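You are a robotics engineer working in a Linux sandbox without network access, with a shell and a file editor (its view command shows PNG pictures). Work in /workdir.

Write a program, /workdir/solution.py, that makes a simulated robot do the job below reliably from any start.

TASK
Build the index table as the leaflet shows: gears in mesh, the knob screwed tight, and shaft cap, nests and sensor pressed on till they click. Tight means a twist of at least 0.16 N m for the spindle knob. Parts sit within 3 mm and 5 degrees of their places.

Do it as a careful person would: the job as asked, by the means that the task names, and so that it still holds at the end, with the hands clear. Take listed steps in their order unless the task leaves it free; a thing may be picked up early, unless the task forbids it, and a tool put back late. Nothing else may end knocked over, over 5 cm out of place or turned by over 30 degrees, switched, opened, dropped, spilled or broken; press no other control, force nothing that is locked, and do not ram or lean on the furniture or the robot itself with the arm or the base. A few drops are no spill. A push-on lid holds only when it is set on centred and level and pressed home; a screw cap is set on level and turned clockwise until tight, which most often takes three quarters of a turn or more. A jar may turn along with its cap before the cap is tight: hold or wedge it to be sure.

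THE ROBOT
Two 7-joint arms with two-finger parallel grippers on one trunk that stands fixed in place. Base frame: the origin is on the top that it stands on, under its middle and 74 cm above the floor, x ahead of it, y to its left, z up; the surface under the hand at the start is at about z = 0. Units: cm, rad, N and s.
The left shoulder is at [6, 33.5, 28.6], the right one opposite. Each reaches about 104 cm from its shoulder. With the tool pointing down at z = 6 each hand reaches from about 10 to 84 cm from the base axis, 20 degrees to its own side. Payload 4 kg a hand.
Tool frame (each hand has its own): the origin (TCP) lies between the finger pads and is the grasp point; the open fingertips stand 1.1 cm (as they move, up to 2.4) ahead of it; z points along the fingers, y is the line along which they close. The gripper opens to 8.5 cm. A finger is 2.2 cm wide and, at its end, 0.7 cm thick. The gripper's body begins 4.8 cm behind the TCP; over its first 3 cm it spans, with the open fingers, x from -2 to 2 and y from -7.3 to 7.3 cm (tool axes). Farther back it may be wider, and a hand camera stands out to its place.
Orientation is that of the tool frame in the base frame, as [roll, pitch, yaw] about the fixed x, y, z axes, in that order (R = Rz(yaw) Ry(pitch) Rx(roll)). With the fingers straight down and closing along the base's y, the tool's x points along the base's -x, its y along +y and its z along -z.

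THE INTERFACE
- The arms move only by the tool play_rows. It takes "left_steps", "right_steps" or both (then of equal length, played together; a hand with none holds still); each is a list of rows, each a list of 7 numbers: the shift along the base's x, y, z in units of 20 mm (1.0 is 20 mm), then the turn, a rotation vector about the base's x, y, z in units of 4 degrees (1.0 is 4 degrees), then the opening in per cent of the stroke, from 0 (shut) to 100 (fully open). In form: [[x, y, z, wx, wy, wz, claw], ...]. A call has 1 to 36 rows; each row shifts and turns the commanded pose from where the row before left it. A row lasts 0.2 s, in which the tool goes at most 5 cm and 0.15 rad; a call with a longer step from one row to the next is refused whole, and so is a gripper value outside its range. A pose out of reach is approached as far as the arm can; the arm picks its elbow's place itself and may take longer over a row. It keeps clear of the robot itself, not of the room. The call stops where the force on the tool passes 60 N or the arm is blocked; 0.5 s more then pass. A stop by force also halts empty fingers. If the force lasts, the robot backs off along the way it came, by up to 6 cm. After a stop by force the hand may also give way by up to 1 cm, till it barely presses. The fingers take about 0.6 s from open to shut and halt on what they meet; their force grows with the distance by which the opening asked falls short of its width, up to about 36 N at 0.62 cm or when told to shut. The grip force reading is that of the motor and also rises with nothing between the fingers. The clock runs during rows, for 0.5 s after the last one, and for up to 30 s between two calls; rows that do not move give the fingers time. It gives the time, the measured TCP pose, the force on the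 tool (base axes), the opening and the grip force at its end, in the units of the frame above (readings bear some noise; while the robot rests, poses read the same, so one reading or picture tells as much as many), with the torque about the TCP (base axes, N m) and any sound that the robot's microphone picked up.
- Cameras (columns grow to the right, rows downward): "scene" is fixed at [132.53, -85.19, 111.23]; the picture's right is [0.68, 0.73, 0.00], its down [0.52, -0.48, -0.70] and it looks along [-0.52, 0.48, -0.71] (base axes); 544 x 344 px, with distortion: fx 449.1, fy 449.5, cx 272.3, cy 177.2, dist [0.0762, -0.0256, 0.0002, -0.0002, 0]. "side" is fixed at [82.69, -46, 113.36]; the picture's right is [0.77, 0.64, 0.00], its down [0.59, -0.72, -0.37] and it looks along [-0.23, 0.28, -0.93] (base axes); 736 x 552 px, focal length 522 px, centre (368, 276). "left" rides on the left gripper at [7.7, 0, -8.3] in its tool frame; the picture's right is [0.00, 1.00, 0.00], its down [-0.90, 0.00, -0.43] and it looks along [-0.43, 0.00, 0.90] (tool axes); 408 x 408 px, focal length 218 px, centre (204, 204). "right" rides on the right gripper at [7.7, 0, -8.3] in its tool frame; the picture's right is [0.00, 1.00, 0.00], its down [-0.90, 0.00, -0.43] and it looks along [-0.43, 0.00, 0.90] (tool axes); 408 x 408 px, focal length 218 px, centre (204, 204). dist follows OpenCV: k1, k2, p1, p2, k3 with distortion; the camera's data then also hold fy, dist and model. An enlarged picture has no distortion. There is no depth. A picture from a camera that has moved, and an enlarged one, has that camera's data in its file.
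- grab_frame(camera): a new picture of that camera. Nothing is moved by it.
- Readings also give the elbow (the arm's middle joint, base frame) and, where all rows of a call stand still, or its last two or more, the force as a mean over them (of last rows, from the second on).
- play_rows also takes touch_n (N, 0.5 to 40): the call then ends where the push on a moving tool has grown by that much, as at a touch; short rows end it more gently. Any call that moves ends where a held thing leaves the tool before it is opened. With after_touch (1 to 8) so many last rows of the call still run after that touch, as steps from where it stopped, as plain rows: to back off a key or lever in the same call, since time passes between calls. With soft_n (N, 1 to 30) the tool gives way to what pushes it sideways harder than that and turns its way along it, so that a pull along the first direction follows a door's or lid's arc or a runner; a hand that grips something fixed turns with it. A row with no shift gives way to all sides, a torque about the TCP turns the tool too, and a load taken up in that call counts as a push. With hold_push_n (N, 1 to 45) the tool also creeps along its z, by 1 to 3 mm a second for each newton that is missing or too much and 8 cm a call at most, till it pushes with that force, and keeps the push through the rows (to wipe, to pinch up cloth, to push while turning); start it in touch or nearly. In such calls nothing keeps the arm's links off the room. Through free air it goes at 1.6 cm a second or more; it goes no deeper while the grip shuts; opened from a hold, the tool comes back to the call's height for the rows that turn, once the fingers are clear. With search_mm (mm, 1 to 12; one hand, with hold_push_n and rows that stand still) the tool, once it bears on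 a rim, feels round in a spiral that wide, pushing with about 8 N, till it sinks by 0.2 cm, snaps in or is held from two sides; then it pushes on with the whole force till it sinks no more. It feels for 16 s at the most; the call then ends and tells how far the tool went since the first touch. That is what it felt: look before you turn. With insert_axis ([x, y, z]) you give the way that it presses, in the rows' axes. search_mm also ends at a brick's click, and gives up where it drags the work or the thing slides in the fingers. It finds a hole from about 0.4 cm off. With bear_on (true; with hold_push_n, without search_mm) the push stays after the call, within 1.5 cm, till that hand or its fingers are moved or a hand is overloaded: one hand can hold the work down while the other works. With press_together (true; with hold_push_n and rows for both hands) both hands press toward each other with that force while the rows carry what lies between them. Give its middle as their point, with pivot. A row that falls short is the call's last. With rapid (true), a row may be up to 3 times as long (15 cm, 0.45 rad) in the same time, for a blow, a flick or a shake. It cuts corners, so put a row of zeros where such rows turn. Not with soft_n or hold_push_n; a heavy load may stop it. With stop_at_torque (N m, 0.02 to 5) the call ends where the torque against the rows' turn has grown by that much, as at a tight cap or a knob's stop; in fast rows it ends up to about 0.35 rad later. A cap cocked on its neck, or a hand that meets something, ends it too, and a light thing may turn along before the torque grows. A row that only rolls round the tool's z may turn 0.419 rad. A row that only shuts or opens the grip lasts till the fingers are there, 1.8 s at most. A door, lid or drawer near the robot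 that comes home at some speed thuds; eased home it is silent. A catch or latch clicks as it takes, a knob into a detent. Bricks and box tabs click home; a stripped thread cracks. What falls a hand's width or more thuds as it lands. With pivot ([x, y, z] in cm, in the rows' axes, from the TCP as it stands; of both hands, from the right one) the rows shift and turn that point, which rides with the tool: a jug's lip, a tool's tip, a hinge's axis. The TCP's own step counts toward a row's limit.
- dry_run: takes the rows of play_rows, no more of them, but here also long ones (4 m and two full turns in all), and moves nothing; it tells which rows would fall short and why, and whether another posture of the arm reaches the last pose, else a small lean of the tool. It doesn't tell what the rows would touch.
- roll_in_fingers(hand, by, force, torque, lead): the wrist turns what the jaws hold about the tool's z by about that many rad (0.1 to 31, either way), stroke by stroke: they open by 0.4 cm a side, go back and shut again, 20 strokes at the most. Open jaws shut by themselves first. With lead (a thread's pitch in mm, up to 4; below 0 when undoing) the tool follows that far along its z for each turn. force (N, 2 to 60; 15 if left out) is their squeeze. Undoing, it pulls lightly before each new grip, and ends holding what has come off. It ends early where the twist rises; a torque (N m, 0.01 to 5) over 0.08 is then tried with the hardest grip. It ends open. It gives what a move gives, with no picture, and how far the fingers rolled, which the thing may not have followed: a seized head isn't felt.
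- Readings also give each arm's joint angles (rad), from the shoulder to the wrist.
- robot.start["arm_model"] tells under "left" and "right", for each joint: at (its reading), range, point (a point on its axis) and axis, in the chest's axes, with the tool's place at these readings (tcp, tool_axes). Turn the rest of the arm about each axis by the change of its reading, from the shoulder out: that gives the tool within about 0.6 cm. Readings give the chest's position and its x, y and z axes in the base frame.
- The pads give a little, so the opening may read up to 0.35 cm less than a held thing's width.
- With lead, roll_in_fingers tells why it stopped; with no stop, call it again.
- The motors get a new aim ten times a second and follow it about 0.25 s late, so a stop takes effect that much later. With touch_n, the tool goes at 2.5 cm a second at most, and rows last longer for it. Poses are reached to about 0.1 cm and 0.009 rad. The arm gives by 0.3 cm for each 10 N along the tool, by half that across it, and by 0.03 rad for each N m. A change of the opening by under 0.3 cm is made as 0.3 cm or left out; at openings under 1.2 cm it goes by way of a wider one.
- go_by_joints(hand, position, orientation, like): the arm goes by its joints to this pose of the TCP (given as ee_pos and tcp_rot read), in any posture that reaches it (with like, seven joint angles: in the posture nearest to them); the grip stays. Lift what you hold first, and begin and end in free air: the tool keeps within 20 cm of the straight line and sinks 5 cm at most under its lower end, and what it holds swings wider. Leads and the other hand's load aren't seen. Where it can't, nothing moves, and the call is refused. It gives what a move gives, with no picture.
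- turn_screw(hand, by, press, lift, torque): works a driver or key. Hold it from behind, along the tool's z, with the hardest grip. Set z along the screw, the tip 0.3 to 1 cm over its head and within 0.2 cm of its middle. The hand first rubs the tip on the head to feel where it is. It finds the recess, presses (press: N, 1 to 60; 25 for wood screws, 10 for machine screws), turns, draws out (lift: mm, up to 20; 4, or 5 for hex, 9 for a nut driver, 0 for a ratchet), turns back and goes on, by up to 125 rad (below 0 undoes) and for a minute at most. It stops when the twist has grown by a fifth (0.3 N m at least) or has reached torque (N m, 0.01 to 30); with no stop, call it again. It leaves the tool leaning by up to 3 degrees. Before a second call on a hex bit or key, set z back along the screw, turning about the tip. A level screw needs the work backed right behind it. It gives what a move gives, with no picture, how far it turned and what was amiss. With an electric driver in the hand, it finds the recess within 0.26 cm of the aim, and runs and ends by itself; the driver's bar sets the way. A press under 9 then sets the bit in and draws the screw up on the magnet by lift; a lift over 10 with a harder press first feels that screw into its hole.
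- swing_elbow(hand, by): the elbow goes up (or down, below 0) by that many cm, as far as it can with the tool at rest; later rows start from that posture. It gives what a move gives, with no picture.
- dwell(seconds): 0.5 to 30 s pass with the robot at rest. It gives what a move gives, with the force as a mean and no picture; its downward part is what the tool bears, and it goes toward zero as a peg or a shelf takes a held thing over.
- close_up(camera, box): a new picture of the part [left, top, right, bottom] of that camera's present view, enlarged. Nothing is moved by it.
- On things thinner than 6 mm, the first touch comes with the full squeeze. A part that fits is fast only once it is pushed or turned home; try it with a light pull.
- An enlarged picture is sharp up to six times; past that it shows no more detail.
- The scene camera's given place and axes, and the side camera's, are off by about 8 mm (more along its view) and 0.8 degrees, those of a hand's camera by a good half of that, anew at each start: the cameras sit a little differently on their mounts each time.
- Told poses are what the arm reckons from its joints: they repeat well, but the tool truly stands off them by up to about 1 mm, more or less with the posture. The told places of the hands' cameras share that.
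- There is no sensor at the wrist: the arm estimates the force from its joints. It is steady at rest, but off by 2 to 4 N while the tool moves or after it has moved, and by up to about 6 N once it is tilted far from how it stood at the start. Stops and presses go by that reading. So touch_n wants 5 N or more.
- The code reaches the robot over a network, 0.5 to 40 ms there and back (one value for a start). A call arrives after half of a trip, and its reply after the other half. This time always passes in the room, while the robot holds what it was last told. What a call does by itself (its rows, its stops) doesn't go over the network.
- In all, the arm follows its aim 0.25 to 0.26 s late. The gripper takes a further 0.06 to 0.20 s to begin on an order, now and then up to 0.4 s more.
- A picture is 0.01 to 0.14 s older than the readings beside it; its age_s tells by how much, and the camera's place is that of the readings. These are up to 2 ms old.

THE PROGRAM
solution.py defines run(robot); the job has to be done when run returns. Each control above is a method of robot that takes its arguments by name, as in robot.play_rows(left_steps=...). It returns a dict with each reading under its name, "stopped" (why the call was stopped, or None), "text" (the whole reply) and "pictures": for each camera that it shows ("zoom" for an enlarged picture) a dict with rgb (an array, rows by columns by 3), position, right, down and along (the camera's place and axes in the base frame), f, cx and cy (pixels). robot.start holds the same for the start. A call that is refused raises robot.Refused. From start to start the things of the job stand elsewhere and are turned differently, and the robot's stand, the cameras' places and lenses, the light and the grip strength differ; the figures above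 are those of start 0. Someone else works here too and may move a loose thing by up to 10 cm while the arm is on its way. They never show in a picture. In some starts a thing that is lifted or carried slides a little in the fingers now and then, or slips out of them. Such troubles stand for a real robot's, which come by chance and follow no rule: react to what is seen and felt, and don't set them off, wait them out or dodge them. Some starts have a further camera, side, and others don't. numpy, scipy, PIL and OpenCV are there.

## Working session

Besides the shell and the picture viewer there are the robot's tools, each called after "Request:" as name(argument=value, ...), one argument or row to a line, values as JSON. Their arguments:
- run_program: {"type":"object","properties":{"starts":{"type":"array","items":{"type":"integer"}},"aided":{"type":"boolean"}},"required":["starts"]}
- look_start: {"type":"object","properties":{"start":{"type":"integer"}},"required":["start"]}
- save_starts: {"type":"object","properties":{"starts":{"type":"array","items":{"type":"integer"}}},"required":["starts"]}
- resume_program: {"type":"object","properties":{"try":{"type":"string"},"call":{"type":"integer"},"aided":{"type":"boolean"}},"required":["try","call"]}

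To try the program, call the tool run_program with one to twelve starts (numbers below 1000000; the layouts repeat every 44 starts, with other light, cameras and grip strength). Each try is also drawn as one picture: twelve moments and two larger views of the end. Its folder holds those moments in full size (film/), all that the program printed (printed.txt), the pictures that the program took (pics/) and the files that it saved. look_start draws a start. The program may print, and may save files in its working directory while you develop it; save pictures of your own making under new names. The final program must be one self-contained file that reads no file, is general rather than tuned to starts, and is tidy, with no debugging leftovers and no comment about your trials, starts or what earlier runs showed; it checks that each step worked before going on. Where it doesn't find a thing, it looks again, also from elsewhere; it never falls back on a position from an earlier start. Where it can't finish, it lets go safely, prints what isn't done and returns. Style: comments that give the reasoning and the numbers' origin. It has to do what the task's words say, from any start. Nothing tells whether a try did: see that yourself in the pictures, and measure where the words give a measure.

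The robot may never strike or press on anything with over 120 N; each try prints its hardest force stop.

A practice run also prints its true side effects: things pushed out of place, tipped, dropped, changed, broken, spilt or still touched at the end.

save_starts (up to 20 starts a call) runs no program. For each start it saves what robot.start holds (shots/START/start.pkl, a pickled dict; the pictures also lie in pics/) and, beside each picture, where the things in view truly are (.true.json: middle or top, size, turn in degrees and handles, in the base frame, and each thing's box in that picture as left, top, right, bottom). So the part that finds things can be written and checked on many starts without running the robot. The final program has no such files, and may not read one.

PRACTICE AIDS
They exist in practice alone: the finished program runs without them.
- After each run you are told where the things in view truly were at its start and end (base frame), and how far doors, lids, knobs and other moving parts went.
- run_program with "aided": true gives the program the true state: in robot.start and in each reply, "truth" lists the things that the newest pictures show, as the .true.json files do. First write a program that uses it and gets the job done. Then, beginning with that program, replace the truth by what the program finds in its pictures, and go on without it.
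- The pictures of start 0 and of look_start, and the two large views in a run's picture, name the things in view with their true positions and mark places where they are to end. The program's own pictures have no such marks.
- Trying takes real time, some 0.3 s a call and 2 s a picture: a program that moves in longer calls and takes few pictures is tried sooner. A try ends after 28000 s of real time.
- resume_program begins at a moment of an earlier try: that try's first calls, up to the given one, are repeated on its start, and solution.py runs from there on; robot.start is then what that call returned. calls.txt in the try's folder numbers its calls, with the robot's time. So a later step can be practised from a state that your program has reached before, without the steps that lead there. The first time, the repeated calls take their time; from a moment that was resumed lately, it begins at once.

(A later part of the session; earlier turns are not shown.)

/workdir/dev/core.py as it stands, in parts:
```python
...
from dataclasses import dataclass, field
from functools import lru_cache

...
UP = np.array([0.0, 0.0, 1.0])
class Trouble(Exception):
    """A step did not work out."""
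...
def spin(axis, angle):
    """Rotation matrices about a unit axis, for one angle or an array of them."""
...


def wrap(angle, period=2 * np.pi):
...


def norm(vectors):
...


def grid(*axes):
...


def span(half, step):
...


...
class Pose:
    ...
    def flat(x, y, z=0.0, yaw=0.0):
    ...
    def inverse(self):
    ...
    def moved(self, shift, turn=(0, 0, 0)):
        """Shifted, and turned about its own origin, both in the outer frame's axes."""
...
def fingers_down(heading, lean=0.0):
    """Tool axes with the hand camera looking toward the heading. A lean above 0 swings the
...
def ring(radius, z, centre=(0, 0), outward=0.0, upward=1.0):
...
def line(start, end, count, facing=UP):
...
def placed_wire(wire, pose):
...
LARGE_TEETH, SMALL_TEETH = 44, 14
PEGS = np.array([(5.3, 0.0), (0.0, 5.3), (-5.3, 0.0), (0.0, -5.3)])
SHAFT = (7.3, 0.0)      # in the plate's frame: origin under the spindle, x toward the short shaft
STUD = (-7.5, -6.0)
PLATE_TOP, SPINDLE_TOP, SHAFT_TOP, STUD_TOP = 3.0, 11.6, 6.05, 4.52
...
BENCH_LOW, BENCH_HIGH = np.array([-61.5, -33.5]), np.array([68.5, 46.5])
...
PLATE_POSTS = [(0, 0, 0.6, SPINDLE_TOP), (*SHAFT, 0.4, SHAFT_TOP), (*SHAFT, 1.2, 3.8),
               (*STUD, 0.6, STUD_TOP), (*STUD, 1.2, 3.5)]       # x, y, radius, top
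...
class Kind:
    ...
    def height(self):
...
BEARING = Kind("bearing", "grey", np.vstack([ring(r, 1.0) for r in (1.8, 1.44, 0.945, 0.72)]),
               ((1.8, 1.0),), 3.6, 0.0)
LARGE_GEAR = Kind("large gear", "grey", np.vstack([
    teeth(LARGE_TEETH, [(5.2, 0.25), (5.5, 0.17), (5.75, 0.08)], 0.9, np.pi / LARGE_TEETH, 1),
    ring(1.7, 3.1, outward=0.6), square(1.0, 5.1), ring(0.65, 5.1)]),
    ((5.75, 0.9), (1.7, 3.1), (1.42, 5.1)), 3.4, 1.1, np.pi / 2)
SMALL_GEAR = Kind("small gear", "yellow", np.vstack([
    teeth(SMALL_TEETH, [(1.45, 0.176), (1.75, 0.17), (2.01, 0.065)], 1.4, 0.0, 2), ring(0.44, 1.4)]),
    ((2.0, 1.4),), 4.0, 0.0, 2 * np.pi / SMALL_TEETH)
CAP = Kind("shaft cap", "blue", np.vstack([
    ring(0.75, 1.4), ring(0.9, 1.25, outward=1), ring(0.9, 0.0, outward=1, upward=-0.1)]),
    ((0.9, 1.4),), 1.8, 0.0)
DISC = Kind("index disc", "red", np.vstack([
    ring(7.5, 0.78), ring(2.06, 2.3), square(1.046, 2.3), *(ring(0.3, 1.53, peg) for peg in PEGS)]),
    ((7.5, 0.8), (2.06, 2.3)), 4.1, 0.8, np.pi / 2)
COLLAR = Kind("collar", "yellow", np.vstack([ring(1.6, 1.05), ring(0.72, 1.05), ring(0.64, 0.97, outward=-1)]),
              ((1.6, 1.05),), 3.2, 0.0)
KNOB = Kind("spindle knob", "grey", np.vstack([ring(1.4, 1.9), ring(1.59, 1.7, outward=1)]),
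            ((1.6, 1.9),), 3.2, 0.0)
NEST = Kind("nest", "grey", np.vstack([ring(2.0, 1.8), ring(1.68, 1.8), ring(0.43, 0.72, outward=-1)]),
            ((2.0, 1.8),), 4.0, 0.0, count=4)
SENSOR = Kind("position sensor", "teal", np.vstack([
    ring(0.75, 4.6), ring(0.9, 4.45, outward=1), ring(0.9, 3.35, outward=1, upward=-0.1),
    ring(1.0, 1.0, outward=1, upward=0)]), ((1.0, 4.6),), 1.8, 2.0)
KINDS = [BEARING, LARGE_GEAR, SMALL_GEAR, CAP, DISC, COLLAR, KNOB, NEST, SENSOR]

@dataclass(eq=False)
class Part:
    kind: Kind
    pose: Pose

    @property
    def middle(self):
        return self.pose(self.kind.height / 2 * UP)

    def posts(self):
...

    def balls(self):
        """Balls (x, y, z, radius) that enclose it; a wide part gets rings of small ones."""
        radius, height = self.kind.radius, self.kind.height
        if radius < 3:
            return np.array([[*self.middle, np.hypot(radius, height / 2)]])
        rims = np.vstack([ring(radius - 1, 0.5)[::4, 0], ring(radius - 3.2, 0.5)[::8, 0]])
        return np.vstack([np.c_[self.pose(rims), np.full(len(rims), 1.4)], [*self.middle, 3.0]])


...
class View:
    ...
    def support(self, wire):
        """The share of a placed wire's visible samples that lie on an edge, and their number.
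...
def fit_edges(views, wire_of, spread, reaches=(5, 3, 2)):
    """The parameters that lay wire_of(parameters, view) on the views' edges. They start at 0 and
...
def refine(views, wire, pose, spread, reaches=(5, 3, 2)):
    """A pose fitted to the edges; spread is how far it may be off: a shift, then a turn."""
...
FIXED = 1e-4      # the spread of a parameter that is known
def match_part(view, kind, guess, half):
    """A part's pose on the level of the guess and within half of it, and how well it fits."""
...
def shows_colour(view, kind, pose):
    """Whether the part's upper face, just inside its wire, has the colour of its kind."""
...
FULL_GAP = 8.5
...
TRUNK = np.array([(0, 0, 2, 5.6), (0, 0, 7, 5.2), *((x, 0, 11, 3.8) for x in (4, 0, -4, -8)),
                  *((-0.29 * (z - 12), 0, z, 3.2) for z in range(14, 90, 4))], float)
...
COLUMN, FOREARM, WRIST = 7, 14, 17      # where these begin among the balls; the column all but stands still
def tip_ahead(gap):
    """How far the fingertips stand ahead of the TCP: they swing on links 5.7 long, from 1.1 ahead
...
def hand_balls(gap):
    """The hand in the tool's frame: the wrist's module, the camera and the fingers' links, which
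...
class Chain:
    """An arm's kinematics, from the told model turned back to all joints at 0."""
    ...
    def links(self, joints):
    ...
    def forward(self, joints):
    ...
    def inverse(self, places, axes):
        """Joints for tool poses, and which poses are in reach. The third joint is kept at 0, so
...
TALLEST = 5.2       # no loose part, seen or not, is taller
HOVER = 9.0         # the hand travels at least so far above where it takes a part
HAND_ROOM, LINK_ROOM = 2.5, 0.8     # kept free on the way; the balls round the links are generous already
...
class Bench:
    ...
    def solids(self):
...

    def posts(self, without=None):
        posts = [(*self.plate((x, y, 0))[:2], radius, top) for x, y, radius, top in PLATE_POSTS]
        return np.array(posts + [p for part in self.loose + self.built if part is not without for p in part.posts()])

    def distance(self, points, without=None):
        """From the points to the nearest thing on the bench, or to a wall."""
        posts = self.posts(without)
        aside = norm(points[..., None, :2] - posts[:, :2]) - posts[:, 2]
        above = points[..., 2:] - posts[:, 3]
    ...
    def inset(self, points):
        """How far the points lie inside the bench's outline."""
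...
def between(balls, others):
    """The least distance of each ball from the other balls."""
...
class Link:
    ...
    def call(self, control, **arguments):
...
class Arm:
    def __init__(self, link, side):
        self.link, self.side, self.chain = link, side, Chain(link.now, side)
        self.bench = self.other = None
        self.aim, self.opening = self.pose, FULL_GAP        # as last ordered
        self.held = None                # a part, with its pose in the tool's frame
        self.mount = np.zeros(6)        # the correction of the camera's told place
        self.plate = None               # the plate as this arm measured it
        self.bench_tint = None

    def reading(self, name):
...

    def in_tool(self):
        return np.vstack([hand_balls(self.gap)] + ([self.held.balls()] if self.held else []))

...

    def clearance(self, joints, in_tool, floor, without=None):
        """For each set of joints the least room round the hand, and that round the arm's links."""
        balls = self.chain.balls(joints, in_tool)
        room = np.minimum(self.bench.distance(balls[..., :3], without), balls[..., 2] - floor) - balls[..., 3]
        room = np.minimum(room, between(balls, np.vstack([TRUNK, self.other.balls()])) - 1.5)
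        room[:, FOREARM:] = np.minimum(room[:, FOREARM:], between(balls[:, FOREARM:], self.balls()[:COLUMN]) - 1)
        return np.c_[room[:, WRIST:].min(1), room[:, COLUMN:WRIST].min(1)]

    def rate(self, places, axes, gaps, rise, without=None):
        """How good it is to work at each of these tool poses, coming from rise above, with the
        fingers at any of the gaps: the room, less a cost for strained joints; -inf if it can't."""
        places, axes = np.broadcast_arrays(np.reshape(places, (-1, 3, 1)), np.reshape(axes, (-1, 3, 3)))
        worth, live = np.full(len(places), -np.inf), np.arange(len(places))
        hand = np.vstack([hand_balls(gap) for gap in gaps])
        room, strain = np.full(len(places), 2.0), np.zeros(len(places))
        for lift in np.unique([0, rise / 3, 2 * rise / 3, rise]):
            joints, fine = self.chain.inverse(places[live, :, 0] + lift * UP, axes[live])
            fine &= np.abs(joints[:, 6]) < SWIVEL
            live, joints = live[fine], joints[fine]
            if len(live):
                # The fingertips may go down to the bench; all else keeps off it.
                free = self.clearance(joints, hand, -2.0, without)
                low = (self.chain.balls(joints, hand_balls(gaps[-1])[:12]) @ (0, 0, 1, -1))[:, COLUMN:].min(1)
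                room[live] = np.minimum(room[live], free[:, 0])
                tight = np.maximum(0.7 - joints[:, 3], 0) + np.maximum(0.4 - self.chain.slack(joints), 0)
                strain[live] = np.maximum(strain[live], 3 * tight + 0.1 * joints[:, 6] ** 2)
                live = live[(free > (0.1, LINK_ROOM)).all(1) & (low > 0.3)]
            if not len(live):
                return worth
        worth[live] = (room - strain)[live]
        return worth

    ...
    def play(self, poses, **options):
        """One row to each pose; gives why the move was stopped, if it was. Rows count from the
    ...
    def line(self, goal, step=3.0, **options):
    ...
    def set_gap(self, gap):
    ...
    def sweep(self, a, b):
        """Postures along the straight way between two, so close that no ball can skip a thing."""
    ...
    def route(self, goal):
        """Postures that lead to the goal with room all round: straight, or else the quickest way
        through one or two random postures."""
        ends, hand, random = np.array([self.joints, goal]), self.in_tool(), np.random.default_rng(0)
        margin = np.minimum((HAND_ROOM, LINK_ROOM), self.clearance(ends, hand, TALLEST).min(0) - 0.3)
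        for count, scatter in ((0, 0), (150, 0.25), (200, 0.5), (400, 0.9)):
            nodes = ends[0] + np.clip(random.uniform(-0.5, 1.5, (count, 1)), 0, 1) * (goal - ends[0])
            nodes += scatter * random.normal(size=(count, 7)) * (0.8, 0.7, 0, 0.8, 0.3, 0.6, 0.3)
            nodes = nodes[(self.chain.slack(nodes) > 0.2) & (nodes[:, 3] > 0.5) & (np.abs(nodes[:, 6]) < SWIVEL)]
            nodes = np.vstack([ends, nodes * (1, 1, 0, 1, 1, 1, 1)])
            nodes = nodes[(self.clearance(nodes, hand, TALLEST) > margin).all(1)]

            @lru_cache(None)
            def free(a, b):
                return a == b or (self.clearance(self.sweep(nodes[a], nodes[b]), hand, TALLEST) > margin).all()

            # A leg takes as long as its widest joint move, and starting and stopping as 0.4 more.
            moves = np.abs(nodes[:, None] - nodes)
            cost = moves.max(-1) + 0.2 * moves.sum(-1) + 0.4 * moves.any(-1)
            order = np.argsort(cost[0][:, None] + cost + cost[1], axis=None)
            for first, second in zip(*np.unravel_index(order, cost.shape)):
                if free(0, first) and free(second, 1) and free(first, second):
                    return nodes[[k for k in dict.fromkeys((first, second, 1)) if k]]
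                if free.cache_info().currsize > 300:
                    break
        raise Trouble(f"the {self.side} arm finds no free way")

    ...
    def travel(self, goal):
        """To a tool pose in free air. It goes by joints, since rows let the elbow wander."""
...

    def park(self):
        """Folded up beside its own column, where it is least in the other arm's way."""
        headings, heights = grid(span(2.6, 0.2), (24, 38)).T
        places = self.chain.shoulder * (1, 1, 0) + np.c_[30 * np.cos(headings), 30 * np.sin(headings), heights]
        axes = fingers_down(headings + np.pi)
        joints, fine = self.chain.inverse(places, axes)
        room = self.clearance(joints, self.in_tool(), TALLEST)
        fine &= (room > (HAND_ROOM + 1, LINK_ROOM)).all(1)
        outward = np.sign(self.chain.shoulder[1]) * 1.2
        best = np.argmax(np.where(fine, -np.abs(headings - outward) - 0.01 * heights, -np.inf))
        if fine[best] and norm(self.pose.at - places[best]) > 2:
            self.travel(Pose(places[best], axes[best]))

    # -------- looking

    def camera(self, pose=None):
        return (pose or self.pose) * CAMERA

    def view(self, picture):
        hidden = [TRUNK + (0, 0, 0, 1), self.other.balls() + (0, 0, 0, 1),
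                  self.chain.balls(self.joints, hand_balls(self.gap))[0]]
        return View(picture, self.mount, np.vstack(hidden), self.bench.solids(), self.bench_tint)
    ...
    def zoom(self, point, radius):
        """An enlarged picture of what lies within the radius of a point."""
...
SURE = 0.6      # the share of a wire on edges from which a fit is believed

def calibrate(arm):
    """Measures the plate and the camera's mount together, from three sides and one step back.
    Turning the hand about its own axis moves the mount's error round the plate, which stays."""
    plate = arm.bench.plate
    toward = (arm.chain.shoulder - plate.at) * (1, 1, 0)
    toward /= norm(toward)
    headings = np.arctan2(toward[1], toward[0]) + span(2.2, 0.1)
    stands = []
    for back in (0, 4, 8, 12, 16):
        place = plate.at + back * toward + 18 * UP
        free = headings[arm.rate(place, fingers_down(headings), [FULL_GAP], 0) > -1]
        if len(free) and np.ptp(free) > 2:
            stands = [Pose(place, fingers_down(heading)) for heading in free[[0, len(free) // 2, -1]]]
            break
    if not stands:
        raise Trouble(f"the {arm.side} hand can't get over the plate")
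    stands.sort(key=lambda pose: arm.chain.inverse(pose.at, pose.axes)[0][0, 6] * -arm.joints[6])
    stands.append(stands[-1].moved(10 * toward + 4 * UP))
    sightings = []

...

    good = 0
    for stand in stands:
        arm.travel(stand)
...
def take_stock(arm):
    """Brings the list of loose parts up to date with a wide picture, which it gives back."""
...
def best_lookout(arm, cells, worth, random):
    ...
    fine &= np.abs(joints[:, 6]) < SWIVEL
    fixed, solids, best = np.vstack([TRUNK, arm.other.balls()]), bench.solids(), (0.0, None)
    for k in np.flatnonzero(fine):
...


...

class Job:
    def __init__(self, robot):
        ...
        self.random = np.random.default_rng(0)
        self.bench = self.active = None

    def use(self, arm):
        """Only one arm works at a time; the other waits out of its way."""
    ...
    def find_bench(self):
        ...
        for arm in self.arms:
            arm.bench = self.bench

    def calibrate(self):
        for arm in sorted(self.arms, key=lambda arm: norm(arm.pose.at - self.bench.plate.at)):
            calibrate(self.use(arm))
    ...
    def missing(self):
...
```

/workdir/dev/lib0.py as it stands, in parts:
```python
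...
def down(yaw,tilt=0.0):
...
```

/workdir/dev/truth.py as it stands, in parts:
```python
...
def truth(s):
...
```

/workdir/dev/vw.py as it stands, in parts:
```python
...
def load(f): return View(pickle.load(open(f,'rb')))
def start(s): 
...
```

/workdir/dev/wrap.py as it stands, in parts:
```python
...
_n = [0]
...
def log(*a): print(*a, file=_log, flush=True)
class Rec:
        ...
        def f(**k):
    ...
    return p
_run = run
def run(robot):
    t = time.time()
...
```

```bash
cd /workdir; python3 - <<'E'
s=open('src/40_arm.py').read()
s=s.replace('''    def posts(self, without=None):
        posts = [(*self.plate((x, y, 0))[:2], radius, top) for x, y, radius, top in PLATE_POSTS]
        return np.array(posts + [p for part in self.loose + self.built if part is not without for p in part.posts()])

    def distance(self, points, without=None):
        """From the points to the nearest thing on the bench, or to a wall."""
        posts = self.posts(without)
''','''    def distance(self, points, gripped=None):
        """From the points to the nearest thing on the bench, or to a wall. What of a gripped part
        and of the post in it fits between the fingers doesn't count."""
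        posts = [(*self.plate((x, y, 0))[:2], radius, top) for x, y, radius, top in PLATE_POSTS]
        posts = np.array(posts + [post for part in self.loose + self.built for post in part.posts()])
        if gripped:
            wide = posts[:, 2] > gripped.kind.width / 2 + 0.15
            posts = posts[(wide & (gripped.pose.tilt < 0.2)) | (norm(posts[:, :2] - gripped.middle[:2]) > 0.5)]
''')
s=s.replace('''    def balls(self):
        return self.chain.balls(self.joints, self.in_tool())[0]
''','''    def balls(self):
        return self.chain.balls(self.joints, self.in_tool())[0]

    def balls_at_rest(self):
        if self.rest is None:
            return self.balls()[:COLUMN]
        return self.chain.balls(self.chain.inverse(self.rest.at, self.rest.axes)[0], hand_balls(FULL_GAP)[:12])[0]
''')
s=s.replace("        self.bench_tint = None\n","        self.bench_tint = self.rest = None\n")
a=s.index("    def clearance("); b=s.index("    def rate(")
s=s[:a]+'''    def clearance(self, joints, in_tool, floor, gripped=None, other=None):
        """For each set of joints the least room round the hand, and that round the arm's links.
        Unless its balls are given, the other arm is taken to be at rest."""
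        others, rooms = np.vstack([TRUNK, self.other.balls_at_rest() if other is None else other]), []
        for batch in np.array_split(joints, len(joints) // 100 + 1):
            balls = self.chain.balls(batch, in_tool)
            room = np.minimum(self.bench.distance(balls[..., :3], gripped), balls[..., 2] - floor) - balls[..., 3]
            room = np.minimum(room, between(balls, others) - 1.5)
            room[:, FOREARM:] = np.minimum(room[:, FOREARM:], between(balls[:, FOREARM:], balls[0, :COLUMN - 1]) - 1)
            rooms.append(np.c_[room[:, WRIST:].min(1), room[:, COLUMN:WRIST].min(1)])
        return np.vstack(rooms)

'''+s[b:]
s=s.replace("def rate(self, places, axes, gaps, rise, without=None):","def rate(self, places, axes, gaps, rise, gripped=None):").replace("hand, -2.0, without)","hand, -2.0, gripped)")
s=s.replace('''        ends, hand, random = np.array([self.joints, goal]), self.in_tool(), np.random.default_rng(0)
        margin = np.minimum((HAND_ROOM, LINK_ROOM), self.clearance(ends, hand, TALLEST).min(0) - 0.3)
''','''        ends, random = np.array([self.joints, goal]), np.random.default_rng(0)
        room = partial(self.clearance, in_tool=self.in_tool(), floor=TALLEST, other=self.other.balls())
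        margin = np.minimum((HAND_ROOM, LINK_ROOM), room(ends).min(0) - 0.3)
''').replace("(self.clearance(nodes, hand, TALLEST) > margin)","(room(nodes) > margin)").replace("(self.clearance(self.sweep(nodes[a], nodes[b]), hand, TALLEST) > margin)","(room(self.sweep(nodes[a], nodes[b])) > margin)")
a=s.index("    def park("); b=s.index("    # -------- looking")
s=s[:a]+'''    def choose_rest(self):
        """Folded up beside its own column, where it is least in the other arm's way."""
        headings, heights = grid(span(2.6, 0.2), (24, 38, 46)).T
        places = self.chain.shoulder * (1, 1, 0) + np.c_[30 * np.cos(headings), 30 * np.sin(headings), heights]
        axes = fingers_down(headings + np.pi)
        joints, fine = self.chain.inverse(places, axes)
        lack = np.maximum((HAND_ROOM + 1, LINK_ROOM) - self.clearance(joints, hand_balls(FULL_GAP), TALLEST), 0)
        outward = np.sign(self.chain.shoulder[1]) * 1.2
        best = np.argmin(np.where(fine, np.abs(headings - outward) + 0.01 * heights + 10 * lack.sum(1), np.inf))
        self.rest = Pose(places[best], axes[best])

    def park(self):
        if norm(self.pose.at - self.rest.at) > 2:
            self.travel(self.rest)

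'''+s[b:]
open('src/40_arm.py','w').write(s)
s=open('src/10_head.py').read()
s=s.replace("import lru_cache","import lru_cache, partial")
s+='''
@dataclass(eq=False)
class Seat:
    """Where a part belongs, in the plate's frame, and the top of the post that it goes on."""
    kind: Kind
    pose: Pose
    post_top: float

'''
open('src/10_head.py','w').write(s.replace("\n\n\n\n@dataclass(eq=False)\nclass Seat","\n\n\n@dataclass(eq=False)\nclass Seat"))
s=open('src/50_look.py').read()
s=s.replace('''    stands.append(stands[-1].moved(10 * toward + 4 * UP))
''','''    steps = 9 * ring(1, 0)[:, 0] + 4 * UP
    worth = arm.rate(stands[-1].at + steps, stands[-1].axes, [FULL_GAP], 0) + 0.02 * steps @ stands[-1].axes[:, 0]
    stands.append(stands[-1].moved(steps[worth.argmax()]))
''').replace("np.vstack([TRUNK, arm.other.balls()]), bench.solids()","np.vstack([TRUNK, arm.other.balls_at_rest()]), bench.solids()")
open('src/50_look.py','w').write(s)
s=open('src/60_job.py').read()
s=s.replace('''            arm.bench = self.bench
''','''            arm.bench = self.bench
        for arm in self.arms:
            arm.choose_rest()
''').replace("        self.bench = self.active = None\n","        self.bench = self.active = None\n        self.turn = 0.0         # of the large gear and the disc, from the plate's axes\n")
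s=s.rstrip()+'''

    # -------- choosing

    def seat_ratings(self, arm, seat):
        """For each way to hold the part, how well this arm can set it on so."""
        part = Part(seat.kind, (arm.plate or self.bench.plate) * seat.pose)
        places, axes, _ = grasps(part)
        drop = BEARING_DROP * (seat.kind is BEARING)
        rise = CARRY - seat.pose.at[2] - drop
        return arm.rate(places + drop * UP, axes, [seat.kind.width, seat.kind.width + LET_GO], rise, part)

    def direct_plan(self, seat, ratings):
        """The best arm, part, grasp and way to hold it at the seat, with the fingers straight down."""
        best, kind = (-np.inf, None), seat.kind
        for arm, at_seat in ratings.items():
            for part in (part for part in self.bench.loose if part.kind is kind):
                places, axes, _ = grasps(part)
                taking = arm.rate(places, axes, [kind.width + OPEN_BY, kind.width], HOVER, part)
                turns = 2 * np.pi * np.arange(len(axes)) / len(axes)
                fits = np.abs(wrap(turns[:, None] - turns, kind.period or turns[1])) < 0.01
                worth = np.where(fits, taking[:, None] + at_seat, -np.inf) + (arm is self.active)
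                i, j = np.unravel_index(worth.argmax(), worth.shape)
                if worth[i, j] > best[0]:
                    best = (worth[i, j], (arm, part, Pose(places[i], axes[i]), Pose(np.zeros(3), spin(UP, turns[j] - turns[i]))))
        return best[1]

    def free_spot(self, arm, kind, lean, takers):
        """A tool pose that puts the part down, with this lean, where one of the takers can take it
        straight from above: near the hand, with room for the fingers all round."""
        bench = self.bench
        spots = bench.plate(grid(*(np.arange(low, high, 4.0) for low, high in zip(BENCH_LOW, BENCH_HIGH)), [0.0]))
        room = np.minimum(bench.distance(spots), bench.inset(spots)) - kind.radius
        feet = np.array([np.zeros(2)] + [each.chain.shoulder[:2] for each in self.arms])
        away = norm(spots[:, None, :2] - feet)
        reach = away[:, [1 + self.arms.index(taker) for taker in takers]]
        usable = (room > 3) & (away.min(1) > 12 + kind.radius) & ((reach > 28) & (reach < 64)).any(1)
        cost = 0.03 * norm(spots - arm.pose.at) + 0.02 * norm(spots - bench.plate.at) - 0.4 * np.minimum(room, 7)
        for k in sorted(np.flatnonzero(usable), key=cost.__getitem__)[:120]:
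            part = Part(kind, Pose(spots[k]))
            places, axes, _ = grasps(part, [lean], 12)
            worth = arm.rate(places, axes, [kind.width, kind.width + OPEN_BY], HOVER)
            if worth.max() > 0 and any(taker.rate(*grasps(part, count=6)[:2], [kind.width + OPEN_BY], HOVER).max() > 0
                                       for taker in takers):
                return Pose(places[worth.argmax()], axes[worth.argmax()])
        return None

    def moving_plan(self, kind, takers):
        """An arm, part, grasp and free spot that bring a part of this kind within the takers' reach,
        or else within the easy reach of the arm itself."""
        options = []
        for arm in self.arms:
            for part in (part for part in self.bench.loose if part.kind is kind):
                for lean in LEANS:
                    places, axes, _ = grasps(part, [lean])
                    worth = arm.rate(places, axes, [kind.width + OPEN_BY, kind.width], HOVER, part)
                    if worth.max() > -np.inf:
                        grasp = Pose(places[worth.argmax()], axes[worth.argmax()])
                        options.append((worth.max() - 1.5 * abs(lean), arm, part, grasp, lean))
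        options.sort(key=lambda option: -option[0])
        for own in (False, True):
            for _, arm, part, grasp, lean in options[:8]:
                spot = self.free_spot(arm, kind, lean, [arm] if own else takers)
                if spot:
                    return arm, part, grasp, spot
        raise Trouble(f"no arm can take the {kind.name}")

    # -------- handling

    def take(self, arm, part, grasp):
        """Looks at the part once more from above it, since it may have been moved, and picks it up."""
        kind, held = part.kind, grasp.inverse() * part.pose
        self.use(arm).set_gap(kind.width + OPEN_BY)
        arm.travel(grasp.moved(HOVER * UP))
        take_stock(arm)
        view = arm.zoom(part.middle, kind.radius + kind.height / 2 + 1)
        pose, score = match_part(view, kind, part.pose, 0.8)
        if score < SURE or not shows_colour(view, kind, pose) or part not in self.bench.loose:
            self.bench.loose = [other for other in self.bench.loose if other is not part]
            take_stock(arm)
            raise Changed(f"the {kind.name} isn't where it was")
        turned = wrap(pose.yaw - part.pose.yaw, kind.period) if kind.period else 0.0
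        part.pose = Pose.flat(*pose.at[:2], 0, part.pose.yaw + turned)
        grasp = part.pose * held.inverse()
        if abs(turned) > 0.1 or arm.rate(grasp.at, grasp.axes, [kind.width + OPEN_BY], HOVER, part)[0] == -np.inf:
            raise Changed(f"the {kind.name} has to be taken another way")
        if arm.line(grasp.moved((kind.height + 1) * UP)) or arm.line(grasp, 0.5, touch_n=10):
            raise Trouble(f"the fingers met something at the {kind.name}")
        arm.set_gap(0)
        self.bench.loose.remove(part)
        arm.held = Part(kind, arm.pose.inverse() * part.pose)
        arm.held.pose.at[1] = 0         # the fingers centre it
        if not arm.holds() or arm.line(arm.aim.moved(HOVER * UP), 2.0) or not arm.holds():
            raise Trouble(f"the {kind.name} didn't stay in the fingers")

    def let_go(self, arm, height):
        """Opens the fingers a little and draws the hand straight up till they are at this height."""
        kind, arm.held = arm.held.kind, None
        arm.set_gap(kind.width + LET_GO)
        if arm.line(arm.aim.moved((height - arm.aim(tip_ahead(arm.gap) * UP)[2]) * UP), 2.0):
            raise Trouble(f"the hand caught on the {kind.name}")

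    def put_down(self, arm, spot):
        arm.travel(spot.moved(HOVER * UP))
        if not arm.line(spot.moved(2 * UP), 2.0):
            arm.line(spot.moved(-0.25 * UP), 0.3, touch_n=6)
        if not arm.holds():
            raise Trouble(f"the {arm.held.kind.name} slipped out")
        pose = arm.pose * arm.held.pose
        self.bench.loose.append(Part(arm.held.kind, Pose.flat(*pose.at[:2], 0, pose.yaw)))
        self.let_go(arm, HOVER + 1)

    def check_hold(self, arm):
        """Measures how the part sits in the fingers: it may have slid or tipped on the way."""
        kind, tool, held = arm.held.kind, arm.pose, arm.held.pose
        view = arm.zoom(tool(arm.held.middle), kind.radius + kind.height / 2 + 0.5)
        found = tool.inverse() * view.search(kind.wire, tool * held, 0.8, 0.05, axes=tool.axes.T[::2])
        spread = (0.2, 0.05, 0.1, 0.005, 0.05, 0.1 if kind.period else FIXED)
        change = fit_edges([view], lambda v, _: placed_wire(kind.wire, tool * found.moved(v[:3], v[3:])), spread)
        found = found.moved(change[:3], change[3:])
        if view.support(placed_wire(kind.wire, tool * found))[0] < SURE:
            raise Trouble(f"the {kind.name} sits askew in the fingers")
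        arm.held.pose = found

    def inspect(self, arm, seat):
        """The part's pose on its post, in the plate's frame; None if it isn't there."""
        kind, guess = seat.kind, arm.plate * seat.pose
        view = arm.zoom(Part(kind, guess).middle, kind.radius + kind.height / 2 + 0.7)
        turns = span(0.06, 0.01) if kind.period else (0.0,)
        pose = view.search(kind.wire, guess, 0.6, 0.05, turns, np.array([UP, 0 * UP]))
        pose = refine([view], kind.wire, pose, (0.02, 0.02, 0.3, FIXED, FIXED, 0.05 if kind.period else FIXED))
        if view.support(placed_wire(kind.wire, pose))[0] < SURE:
            return None
        return arm.plate.inverse() * pose

    def set_on(self, arm, seat, way):
        kind, goal = seat.kind, arm.plate * seat.pose * way

        def tool(height):
            return goal.moved((height - seat.pose.at[2]) * UP) * arm.held.pose.inverse()

        def above_seat():
            return (arm.plate.inverse() * arm.pose * arm.held.pose).at[2] - seat.pose.at[2]

        arm.travel(tool(CARRY))
        if arm.line(tool(seat.post_top + 1.2), 2.0):
            raise Trouble(f"the {kind.name} met something on the way down")
        self.check_hold(arm)
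        arm.line(tool(seat.post_top + 0.5), 0.5)
        lowest = seat.pose.at[2] + (BEARING_DROP if kind is BEARING else -0.3)
        stopped = arm.line(tool(lowest), 0.25, touch_n=7)
        log("   down", stopped, "above %.2f" % above_seat(), arm.reading("wrist_force"), "gap", arm.gap)
        if kind in (CAP, NEST, SENSOR):
            arm.play([arm.aim] * 8, hold_push_n=28)
            log("   press above %.2f" % above_seat(), arm.reading("wrist_force"), "gap", arm.gap)
        elif kind is KNOB:
            for _ in range(3):
                r = self.link.call("roll_in_fingers", hand=arm.side, by=20, force=30, torque=0.25, lead=1.25)
                log("   roll above %.2f" % above_seat(), arm.reading("wrist_force"), arm.reading("ft_torque"), "gap", arm.gap)
                if r["stopped"] or above_seat() < 0:
                    break
            arm.aim = arm.pose
        elif above_seat() > 0.25 + BEARING_DROP * (kind is BEARING):
            arm.play([arm.aim] * 3, hold_push_n=10, search_mm=3)
            log("   search above %.2f" % above_seat(), arm.reading("wrist_force"), "gap", arm.gap)
        self.let_go(arm, CARRY)
        pose = self.inspect(arm, seat)
        log("   inspect", pose and (pose.at - seat.pose.at, np.degrees(pose.yaw).round(1)))
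        if pose and kind in (LARGE_GEAR, DISC):
            self.turn = pose.yaw
        self.bench.built.append(Part(kind, self.bench.plate * seat.pose))

    def fit(self, seat):
        kind = seat.kind
        if not any(part.kind is kind for part in self.bench.loose):
            if not self.search(lambda: any(part.kind is kind for part in self.bench.loose)):
                raise Trouble(f"the {kind.name} can't be found")
        ratings = {arm: self.seat_ratings(arm, seat) for arm in self.arms if arm.plate}
        ratings = {arm: worth for arm, worth in ratings.items() if worth.max() > -np.inf}
        if not ratings:
            raise Trouble(f"no arm reaches the place of the {kind.name}")
        plan = self.direct_plan(seat, ratings)
        if not plan:
            arm, part, grasp, spot = self.moving_plan(kind, list(ratings))
            self.take(arm, part, grasp)
            self.put_down(arm, spot)
            raise Changed(f"the {kind.name} was brought nearer")
        arm, part, grasp, way = plan
        self.take(arm, part, grasp)
        self.set_on(arm, seat, way)

    def seats(self):
        """The leaflet's steps. Each part rests on the one before; gear and disc may stand turned."""
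        yield Seat(BEARING, Pose.flat(0, 0, PLATE_TOP), SPINDLE_TOP)
        yield Seat(LARGE_GEAR, Pose.flat(0, 0, 4.0), SPINDLE_TOP)
        yield Seat(SMALL_GEAR, Pose.flat(*SHAFT, 3.8, -self.turn * LARGE_TEETH / SMALL_TEETH), SHAFT_TOP)
        yield Seat(CAP, Pose.flat(*SHAFT, 5.3), SHAFT_TOP)
        yield Seat(DISC, Pose.flat(0, 0, 7.1, self.turn), SPINDLE_TOP)
        yield Seat(COLLAR, Pose.flat(0, 0, 9.4), SPINDLE_TOP)
        yield Seat(KNOB, Pose.flat(0, 0, 10.45), SPINDLE_TOP)
        for peg in PEGS:
            yield Seat(NEST, Pose.flat(0, 0, 0, self.turn) * Pose.flat(*peg, 7.9), 8.65)
        yield Seat(SENSOR, Pose.flat(*STUD, 3.5), STUD_TOP)

    def recover(self):
        arm = self.active
        arm.line(arm.aim.moved(max(CARRY + 3 - arm.pose.at[2], 0) * UP), 2.0)
        if arm.held and arm.holds():
            self.put_down(arm, self.free_spot(arm, arm.held.kind, 0.0, [arm]))
        arm.held = None
        arm.set_gap(FULL_GAP)

    def build(self):
        self.find_bench()
        self.calibrate()
        self.search(lambda: not self.missing())
        for seat in self.seats():
            for _ in range(6):
                try:
                    log("STEP", seat.kind.name, "t", self.link.now["time"])
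                    self.fit(seat)
                    break
                except Changed as trouble:
                    log("  CHANGED", trouble)
                except Trouble as trouble:
                    log("  TROUBLE", trouble)
                    self.recover()
            else:
                print("not done:", seat.kind.name)
                break
        self.active.park()


def run(robot):
    Job(robot).build()
'''
s=s.replace("class Job:",'''OPEN_BY, LET_GO = 1.6, 1.2      # the gap beyond a part's width to take it and to let it go
CARRY = SPINDLE_TOP + 4.5       # the height of a part's foot, or of the fingertips, over the plate
BEARING_DROP = 2.0              # the palm would meet the spindle, so the bearing slides the last bit
LEANS = (0.0, -0.3, 0.3, -0.55, 0.55, -0.8, 0.8, -0.95, -1.1)


class Changed(Trouble):
    """Things stand otherwise than planned; the hand is clear and empty."""


def grasps(part, leans=(0.0,), count=None):
    """Tool poses that take an upright part low on its side, for headings all round. On the small
    gear these put two teeth on each pad. A leaning pad, 2.2 wide, takes it by its lowest corner."""
    kind = part.kind
    count = count or (SMALL_TEETH if kind is SMALL_GEAR else 24)
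    headings, leans = grid(part.pose.yaw + 2 * np.pi * np.arange(count) / count, leans).T
    axes, dip = fingers_down(headings, leans), 1.1 * np.sin(leans)
    tips = part.pose.at + np.c_[dip * np.cos(headings), dip * np.sin(headings), kind.floor + 0.25 + np.abs(dip)]
    return tips - tip_ahead(kind.width) * axes[:, :, 2], axes, leans


class Job:''')
open('src/60_job.py','w').write(s)
s=open('src/40_arm.py').read()
s=s.replace('''    def in_tool(self):''','''    def holds(self):
        """The pads give by up to 0.35, so a held part reads that much narrower at most."""
        return -0.6 < self.gap - self.held.kind.width < 0.4

    def in_tool(self):''')
open('src/40_arm.py','w').write(s)
s=open('dev/wrap.py').read()
s=s.replace("_run = run\n","""_check = Job.check_hold
def _check_hold(self, arm):
    h = arm.held.pose; _check(self, arm); f = arm.held.pose
    log('   hold #%d' % _n[0], arm.side, f.at - h.at, Rotation.from_matrix(f.axes @ h.axes.T).as_rotvec() * 57.3, 'gap', arm.gap)
Job.check_hold = _check_hold
_run = run
""")
open('dev/wrap.py','w').write(s)
E
cat > dev/fake.py <<'E'
"""Kinematic stand-in: planning only, vision replaced by the truth."""
import sys,pickle,time,numpy as np,core
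from core import *
from truth import truth
plates=pickle.load(open('/workdir/dev/plates.pkl','rb'))
np.set_printoptions(precision=1,suppress=True)
notes=[]; core.log=lambda *a: notes.append(' '.join(map(str,a))) if a[0].strip() in('CHANGED','TROUBLE') else None
class Fake:
    class Refused(Exception): pass
    def __init__(s,n):
        s.start=pickle.load(open(f'/workdir/shots/{n}/start.pkl','rb')); s.now=dict(s.start); s.ch={h:Chain(s.start,h) for h in('left','right')}; s.legs=0
    def set(s,h,q):
        p,R=s.ch[h].forward(q); s.now.update({h+'_ee_pos':p[0],h+'_tcp_rot':Rotation.from_matrix(R[0]).as_euler('xyz'),h+'_joint angles':q,'stopped':None}); return s.now
    def go_by_joints(s,hand,position,orientation,like):
        s.now['time']+=1+np.abs(np.array(like)-s.now[hand+'_joint angles']).max()/.42; s.legs+=1; return s.set(hand,np.array(like))
    def play_rows(s,**k):
        h='left' if 'left_steps' in k else 'right'; P=Pose(np.array(s.now[h+'_ee_pos']),Rotation.from_euler('xyz',s.now[h+'_tcp_rot']).as_matrix())
        for r in k[h+'_steps']:
            assert norm(np.array(r[:3]))*2<=5; P=P.moved(np.array(r[:3])*2,np.radians(r[3:6])*4)
        a=s.job.arms[h=='right']; s.now[h+'_finger_gap']=r[6]*.085 or s.width; s.now['time']+=.5+.2*len(k[h+'_steps']); s.now['stopped']=None
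        if norm(P.at-s.now[h+'_ee_pos'])<1e-6: return s.now
        q,ok=s.ch[h].inverse(P.at,P.axes)
        if not ok[0]: notes.append('line out of reach')
        return s.set(h,q[0])
    def roll_in_fingers(s,**k): return {**s.now,'stopped':'x'}
class V:
    def __getattr__(s,n): return lambda *a,**k: None
def one(n):
    r=Fake(n); job=r.job=Job(r); T=truth(n); notes.clear()
    lf=[x for x in T if x['name']=='leaflet'][0]
    yaw=np.round(plates[n][1]/(np.pi/4))*np.pi/4; at=plates[n][0]+(0,.6,0)*np.array(yaw==0)
    core.find_plate=lambda v:(Pose.flat(*at[:2],0,yaw),1); core.find_leaflet=lambda v,p:(Pose.flat(*lf['centre'][:2],0,np.radians(lf['yaw'])),1)
    def cal(arm):
        for p in core.calibration_stands(arm): arm.travel(p)
        arm.plate=arm.bench.plate
    core.calibrate=cal
    def search(e):
        job.bench.loose=[Part(k,Pose.flat(*x['centre'][:2],0,np.radians(x['yaw']))) for x in T for k in KINDS if k.name in x['name']]; return True
    job.search=search; core.take_stock=lambda a:None; Arm.zoom=lambda *a:V(); core.shows_colour=lambda *a:True
    def mp(v,k,g,h): r.width=k.width; return g,1
    core.match_part=mp; job.check_hold=lambda a:None; job.inspect=lambda a,s:s.pose
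    t=time.process_time()
    try: job.build()
    except Trouble as e: notes.append('FATAL '+str(e))
    print(n,len(job.bench.built),'sim %.0f legs %d cpu %.0f'%(r.now['time'],r.legs,time.process_time()-t),'moved',sum('nearer' in x for x in notes),sorted(set(x for x in notes if 'nearer' not in x)),flush=True)
for n in sys.argv[1:]: one(int(n))
E
python3 - <<'E'
s=open('/workdir/src/50_look.py').read()
a=s.index("def calibrate(arm):"); b=s.index("    sightings = []")
body=s[a:b]
new='''def calibration_stands(arm):
    """Three poses over the spindle, as far turned from each other as can be, and one a step aside."""
'''+body[body.index("    plate = arm.bench.plate"):].replace("    stands.append(stands[-1].moved(steps[worth.argmax()]))\n","    return stands + [stands[-1].moved(steps[worth.argmax()])]\n")+'''

def calibrate(arm):
    """Measures the plate and the camera's mount together. Turning the hand about its own axis
    moves the mount's error round the plate, which stays."""
    plate = arm.bench.plate
'''
s=s[:a]+new+s[b:].replace("for stand in stands:","for stand in calibration_stands(arm):")
open('/workdir/src/50_look.py','w').write(s)
E
dev/build.sh dev/wrap.py; cd dev; export OMP_NUM_THREADS=1 OPENBLAS_NUM_THREADS=1; (timeout 500 python3 fake.py $(seq 0 2 43) > f0.txt 2>&1 &  timeout 500 python3 fake.py $(seq 1 2 43) > f1.txt 2>&1; wait); cat f0.txt f1.txt | sort -n | cut -c1-220
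```

```text
0 12 sim 407 legs 53 cpu 7 moved 3 ['  TROUBLE the right arm finds no free way']
not done: collar
not done: nest
not done: nest
not done: position sensor
not done: position sensor
not done: position sensor
not done: shaft cap
not done: shaft cap
not done: shaft cap
not done: small gear
not done: small gear
not done: small gear
not done: small gear
1 12 sim 482 legs 60 cpu 4 moved 4 []
2 12 sim 516 legs 78 cpu 57 moved 4 []
3 12 sim 428 legs 53 cpu 3 moved 3 []
4 12 sim 362 legs 49 cpu 6 moved 2 []
5 12 sim 470 legs 66 cpu 7 moved 5 []
6 12 sim 435 legs 59 cpu 5 moved 5 ['line out of reach']
7 10 sim 357 legs 56 cpu 106 moved 0 ['  TROUBLE the right arm finds no free way']
8 2 sim 113 legs 15 cpu 2 moved 0 ['  TROUBLE no arm can take the small gear']
9 12 sim 409 legs 52 cpu 4 moved 3 []
10 12 sim 406 legs 53 cpu 4 moved 4 []
11 12 sim 410 legs 53 cpu 4 moved 4 []
12 11 sim 467 legs 57 cpu 4 moved 4 ['  TROUBLE no arm reaches the place of the position sensor', 'line out of reach']
13 2 sim 142 legs 20 cpu 2 moved 1 ['  TROUBLE no arm can take the small gear']
14 12 sim 467 legs 61 cpu 4 moved 4 []
15 12 sim 404 legs 58 cpu 4 moved 4 []
16 2 sim 171 legs 27 cpu 72 moved 1 ['  TROUBLE the right arm finds no free way']
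17 3 sim 136 legs 19 cpu 6 moved 0 ['  TROUBLE no arm can take the shaft cap']
18 12 sim 392 legs 56 cpu 3 moved 3 []
19 12 sim 400 legs 56 cpu 7 moved 3 []
20 2 sim 115 legs 17 cpu 6 moved 0 ['  TROUBLE no arm can take the small gear']
21 0 sim 33 legs 8 cpu 11 moved 0 ['FATAL the right arm finds no free way']
22 12 sim 446 legs 66 cpu 4 moved 4 []
23 12 sim 418 legs 54 cpu 4 moved 3 ['line out of reach']
24 12 sim 425 legs 56 cpu 4 moved 4 []
25 11 sim 516 legs 73 cpu 23 moved 5 ['  TROUBLE no arm can take the position sensor']
26 12 sim 404 legs 50 cpu 3 moved 2 []
27 12 sim 398 legs 54 cpu 4 moved 3 []
28 12 sim 418 legs 63 cpu 5 moved 2 ['  TROUBLE the left arm finds no free way']
29 12 sim 443 legs 65 cpu 46 moved 2 []
30 12 sim 438 legs 66 cpu 6 moved 4 []
31 12 sim 462 legs 61 cpu 4 moved 4 []
32 12 sim 452 legs 59 cpu 4 moved 3 []
33 12 sim 568 legs 92 cpu 15 moved 8 []
34 11 sim 445 legs 57 cpu 4 moved 4 ['  TROUBLE no arm reaches the place of the position sensor']
35 12 sim 376 legs 45 cpu 3 moved 1 ['line out of reach']
36 12 sim 442 legs 60 cpu 10 moved 4 []
37 5 sim 243 legs 36 cpu 71 moved 2 ['  TROUBLE the right arm finds no free way']
38 12 sim 576 legs 82 cpu 9 moved 9 []
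39 3 sim 181 legs 27 cpu 5 moved 1 ['  TROUBLE no arm can take the shaft cap']
40 3 sim 193 legs 33 cpu 2 moved 2 ['  TROUBLE no arm can take the shaft cap']
41 10 sim 308 legs 43 cpu 4 moved 1 ['  TROUBLE no arm can take the nest']
42 12 sim 420 legs 60 cpu 30 moved 2 []
43 12 sim 348 legs 48 cpu 19 moved 1 []
```

Request:
run_program(
  starts=[3,4,26],
)

```text
start 3: the program ran to its end; ended at 390 s after 255 calls; force stops 0; side effects: none; picture: runs/010_start3/film.png
truly, at the start (base frame, cm): bearing middle [38.0, 0.9, 0.5], turned -138.0 degrees; large gear middle [31.6, -15.4, 2.6], turned 165.0 degrees; small gear middle [43.1, -9.8, 0.7], turned 47.0 degrees; index disc middle [49.3, 54.2, 1.2], turned -1.0 degrees; collar middle [44.8, 9.6, 0.5], turned 68.0 degrees; shaft cap middle [20.9, 5.6, 0.7], turned -52.0 degrees; spindle knob middle [10.6, 3.7, 1.0], turned 168.0 degrees; position sensor middle [15.5, -2.3, 2.3], turned -141.0 degrees; workpiece nest middle [29.0, 42.8, 0.9], turned -103.0 degrees; workpiece nest middle [26.0, 64.9, 0.9], turned 149.0 degrees; workpiece nest middle [43.6, 21.9, 0.9], turned -98.0 degrees; workpiece nest middle [9.4, 49.2, 0.9], turned -117.0 degrees; leaflet middle [61.9, 12.4, 13.3], turned -89.0 degrees
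truly, at the end (base frame, cm): bearing middle [29.0, 22.0, 3.5], turned -123.0 degrees; large gear middle [29.0, 22.0, 6.6], turned 180.0 degrees; small gear middle [29.0, 14.7, 4.5], turned 12.0 degrees; index disc middle [29.0, 22.0, 8.2], turned -90.0 degrees; collar middle [29.0, 22.0, 9.8], turned 83.0 degrees; shaft cap middle [29.0, 14.7, 6.0], turned -82.0 degrees; spindle knob middle [39.4, 43.6, 1.0], turned -57.0 degrees; position sensor middle [15.5, -2.3, 2.3], turned -141.0 degrees; workpiece nest middle [29.0, 42.8, 0.9], turned -103.0 degrees; workpiece nest middle [26.0, 64.9, 0.9], turned 149.0 degrees; workpiece nest middle [43.6, 21.9, 0.9], turned -98.0 degrees
not done: spindle knob
real 532 cpu 24 rss 213

start 4: the program ran to its end; ended at 611 s after 284 calls; force stops 0; side effects: none; picture: runs/010_start4/film.png
truly, at the start (base frame, cm): bearing middle [74.2, -12.0, 0.5], turned -171.0 degrees; large gear middle [78.9, 0.2, 2.6], turned 48.0 degrees; small gear middle [47.3, -21.1, 0.7], turned 117.0 degrees; index disc middle [33.2, 2.3, 1.2], turned 130.0 degrees; collar middle [89.9, -13.7, 0.5], turned -152.0 degrees; shaft cap middle [68.7, -13.0, 0.7], turned -57.0 degrees; spindle knob middle [58.0, -19.6, 1.0], turned 128.0 degrees; position sensor middle [71.9, -19.4, 2.3], turned 110.0 degrees; workpiece nest middle [36.8, -26.7, 0.9], turned -113.0 degrees; workpiece nest middle [15.5, -1.6, 0.9], turned 27.0 degrees; workpiece nest middle [26.8, -14.6, 0.9], turned -56.0 degrees; workpiece nest middle [19.6, -19.3, 0.9], turned -179.0 degrees; leaflet middle [66.9, 21.5, 13.3], turned 3.0 degrees
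truly, at the end (base frame, cm): bearing middle [53.0, -6.0, 3.5], turned -160.0 degrees; large gear middle [53.0, -6.0, 6.6], turned 91.0 degrees; small gear middle [60.4, -6.0, 4.5], turned 52.0 degrees; index disc middle [53.0, -6.0, 8.2], turned 91.0 degrees; collar middle [53.0, -6.0, 9.8], turned -120.0 degrees; shaft cap middle [60.3, -6.0, 6.0], turned -42.0 degrees; spindle knob middle [53.0, -6.0, 11.5], turned 82.0 degrees; position sensor middle [45.5, -12.0, 5.9], turned 141.0 degrees; workpiece nest middle [53.0, -0.7, 8.7], turned -80.0 degrees; workpiece nest middle [58.3, -5.9, 8.7], turned 28.0 degrees; workpiece nest middle [47.7, -6.0, 8.7], turned -68.0 degrees; workpiece nest middle [53.1, -11.3, 8.7], turned -147.0 degrees; leaflet middle [66.9, 21.5, 13.3], turned 3.0 degrees
real 846 cpu 28 rss 213

start 26: the program crashed; ended at 65 s after 23 calls; force stops 0; side effects: none; picture: runs/010_start26/film.png
truly, at the start (base frame, cm): bearing middle [42.9, 8.1, 0.5], turned 79.0 degrees; large gear middle [38.4, -14.5, 2.6], turned 48.0 degrees; small gear middle [8.7, 22.5, 0.7], turned -60.0 degrees; index disc middle [36.2, 42.6, 1.2], turned -117.0 degrees; collar middle [35.2, 2.8, 0.5], turned 133.0 degrees; shaft cap middle [25.9, -23.5, 0.7], turned 105.0 degrees; spindle knob middle [15.4, -18.9, 1.0], turned -73.0 degrees; position sensor middle [23.8, -6.6, 2.3], turned -70.0 degrees; workpiece nest middle [16.7, 15.8, 0.9], turned -76.0 degrees; workpiece nest middle [15.8, 43.5, 0.9], turned 69.0 degrees; workpiece nest middle [18.1, 63.4, 0.9], turned -94.0 degrees; workpiece nest middle [32.9, 63.6, 0.9], turned -112.0 degrees; leaflet middle [60.4, 14.8, 13.3], turned -86.0 degrees
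truly, at the end (base frame, cm): bearing middle [42.9, 8.1, 0.5], turned 79.0 degrees; large gear middle [38.4, -14.5, 2.6], turned 48.0 degrees; small gear middle [8.7, 22.5, 0.7], turned -60.0 degrees; index disc middle [36.2, 42.6, 1.2], turned -117.0 degrees; collar middle [35.2, 2.8, 0.5], turned 133.0 degrees; shaft cap middle [25.9, -23.5, 0.7], turned 105.0 degrees; spindle knob middle [15.4, -18.9, 1.0], turned -73.0 degrees; position sensor middle [23.8, -6.6, 2.3], turned -70.0 degrees; workpiece nest middle [16.7, 15.8, 0.9], turned -76.0 degrees; workpiece nest middle [15.8, 43.5, 0.9], turned 69.0 degrees; workpiece nest middle [18.1, 63.4, 0.9], turned -94.0 degrees; workpiece nest middle [32.9, 63.6, 0.9], turned -112.0 degrees; leaflet middle [60.4, 14.8, 13.3], turned -86.0 degrees
real 80 cpu 10 rss 214
Traceback (most recent call last):
  File "solution.py", line 1418, in run
    try: _run(Rec(robot))
         ~~~~^^^^^^^^^^^^
  File "solution.py", line 1364, in run
    Job(robot).build()
    ~~~~~~~~~~~~~~~~^^
  File "solution.py", line 1344, in build
    self.calibrate()
    ~~~~~~~~~~~~~~^^
  File "solution.py", line 1104, in calibrate
    calibrate(self.use(arm))
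    ~~~~~~~~~^^^^^^^^^^^^^^^
  File "solution.py", line 955, in calibrate
    raise Trouble(f"the {arm.side} camera doesn't make out the plate")
<run_path>.Trouble: the left camera doesn't make out the plate
```

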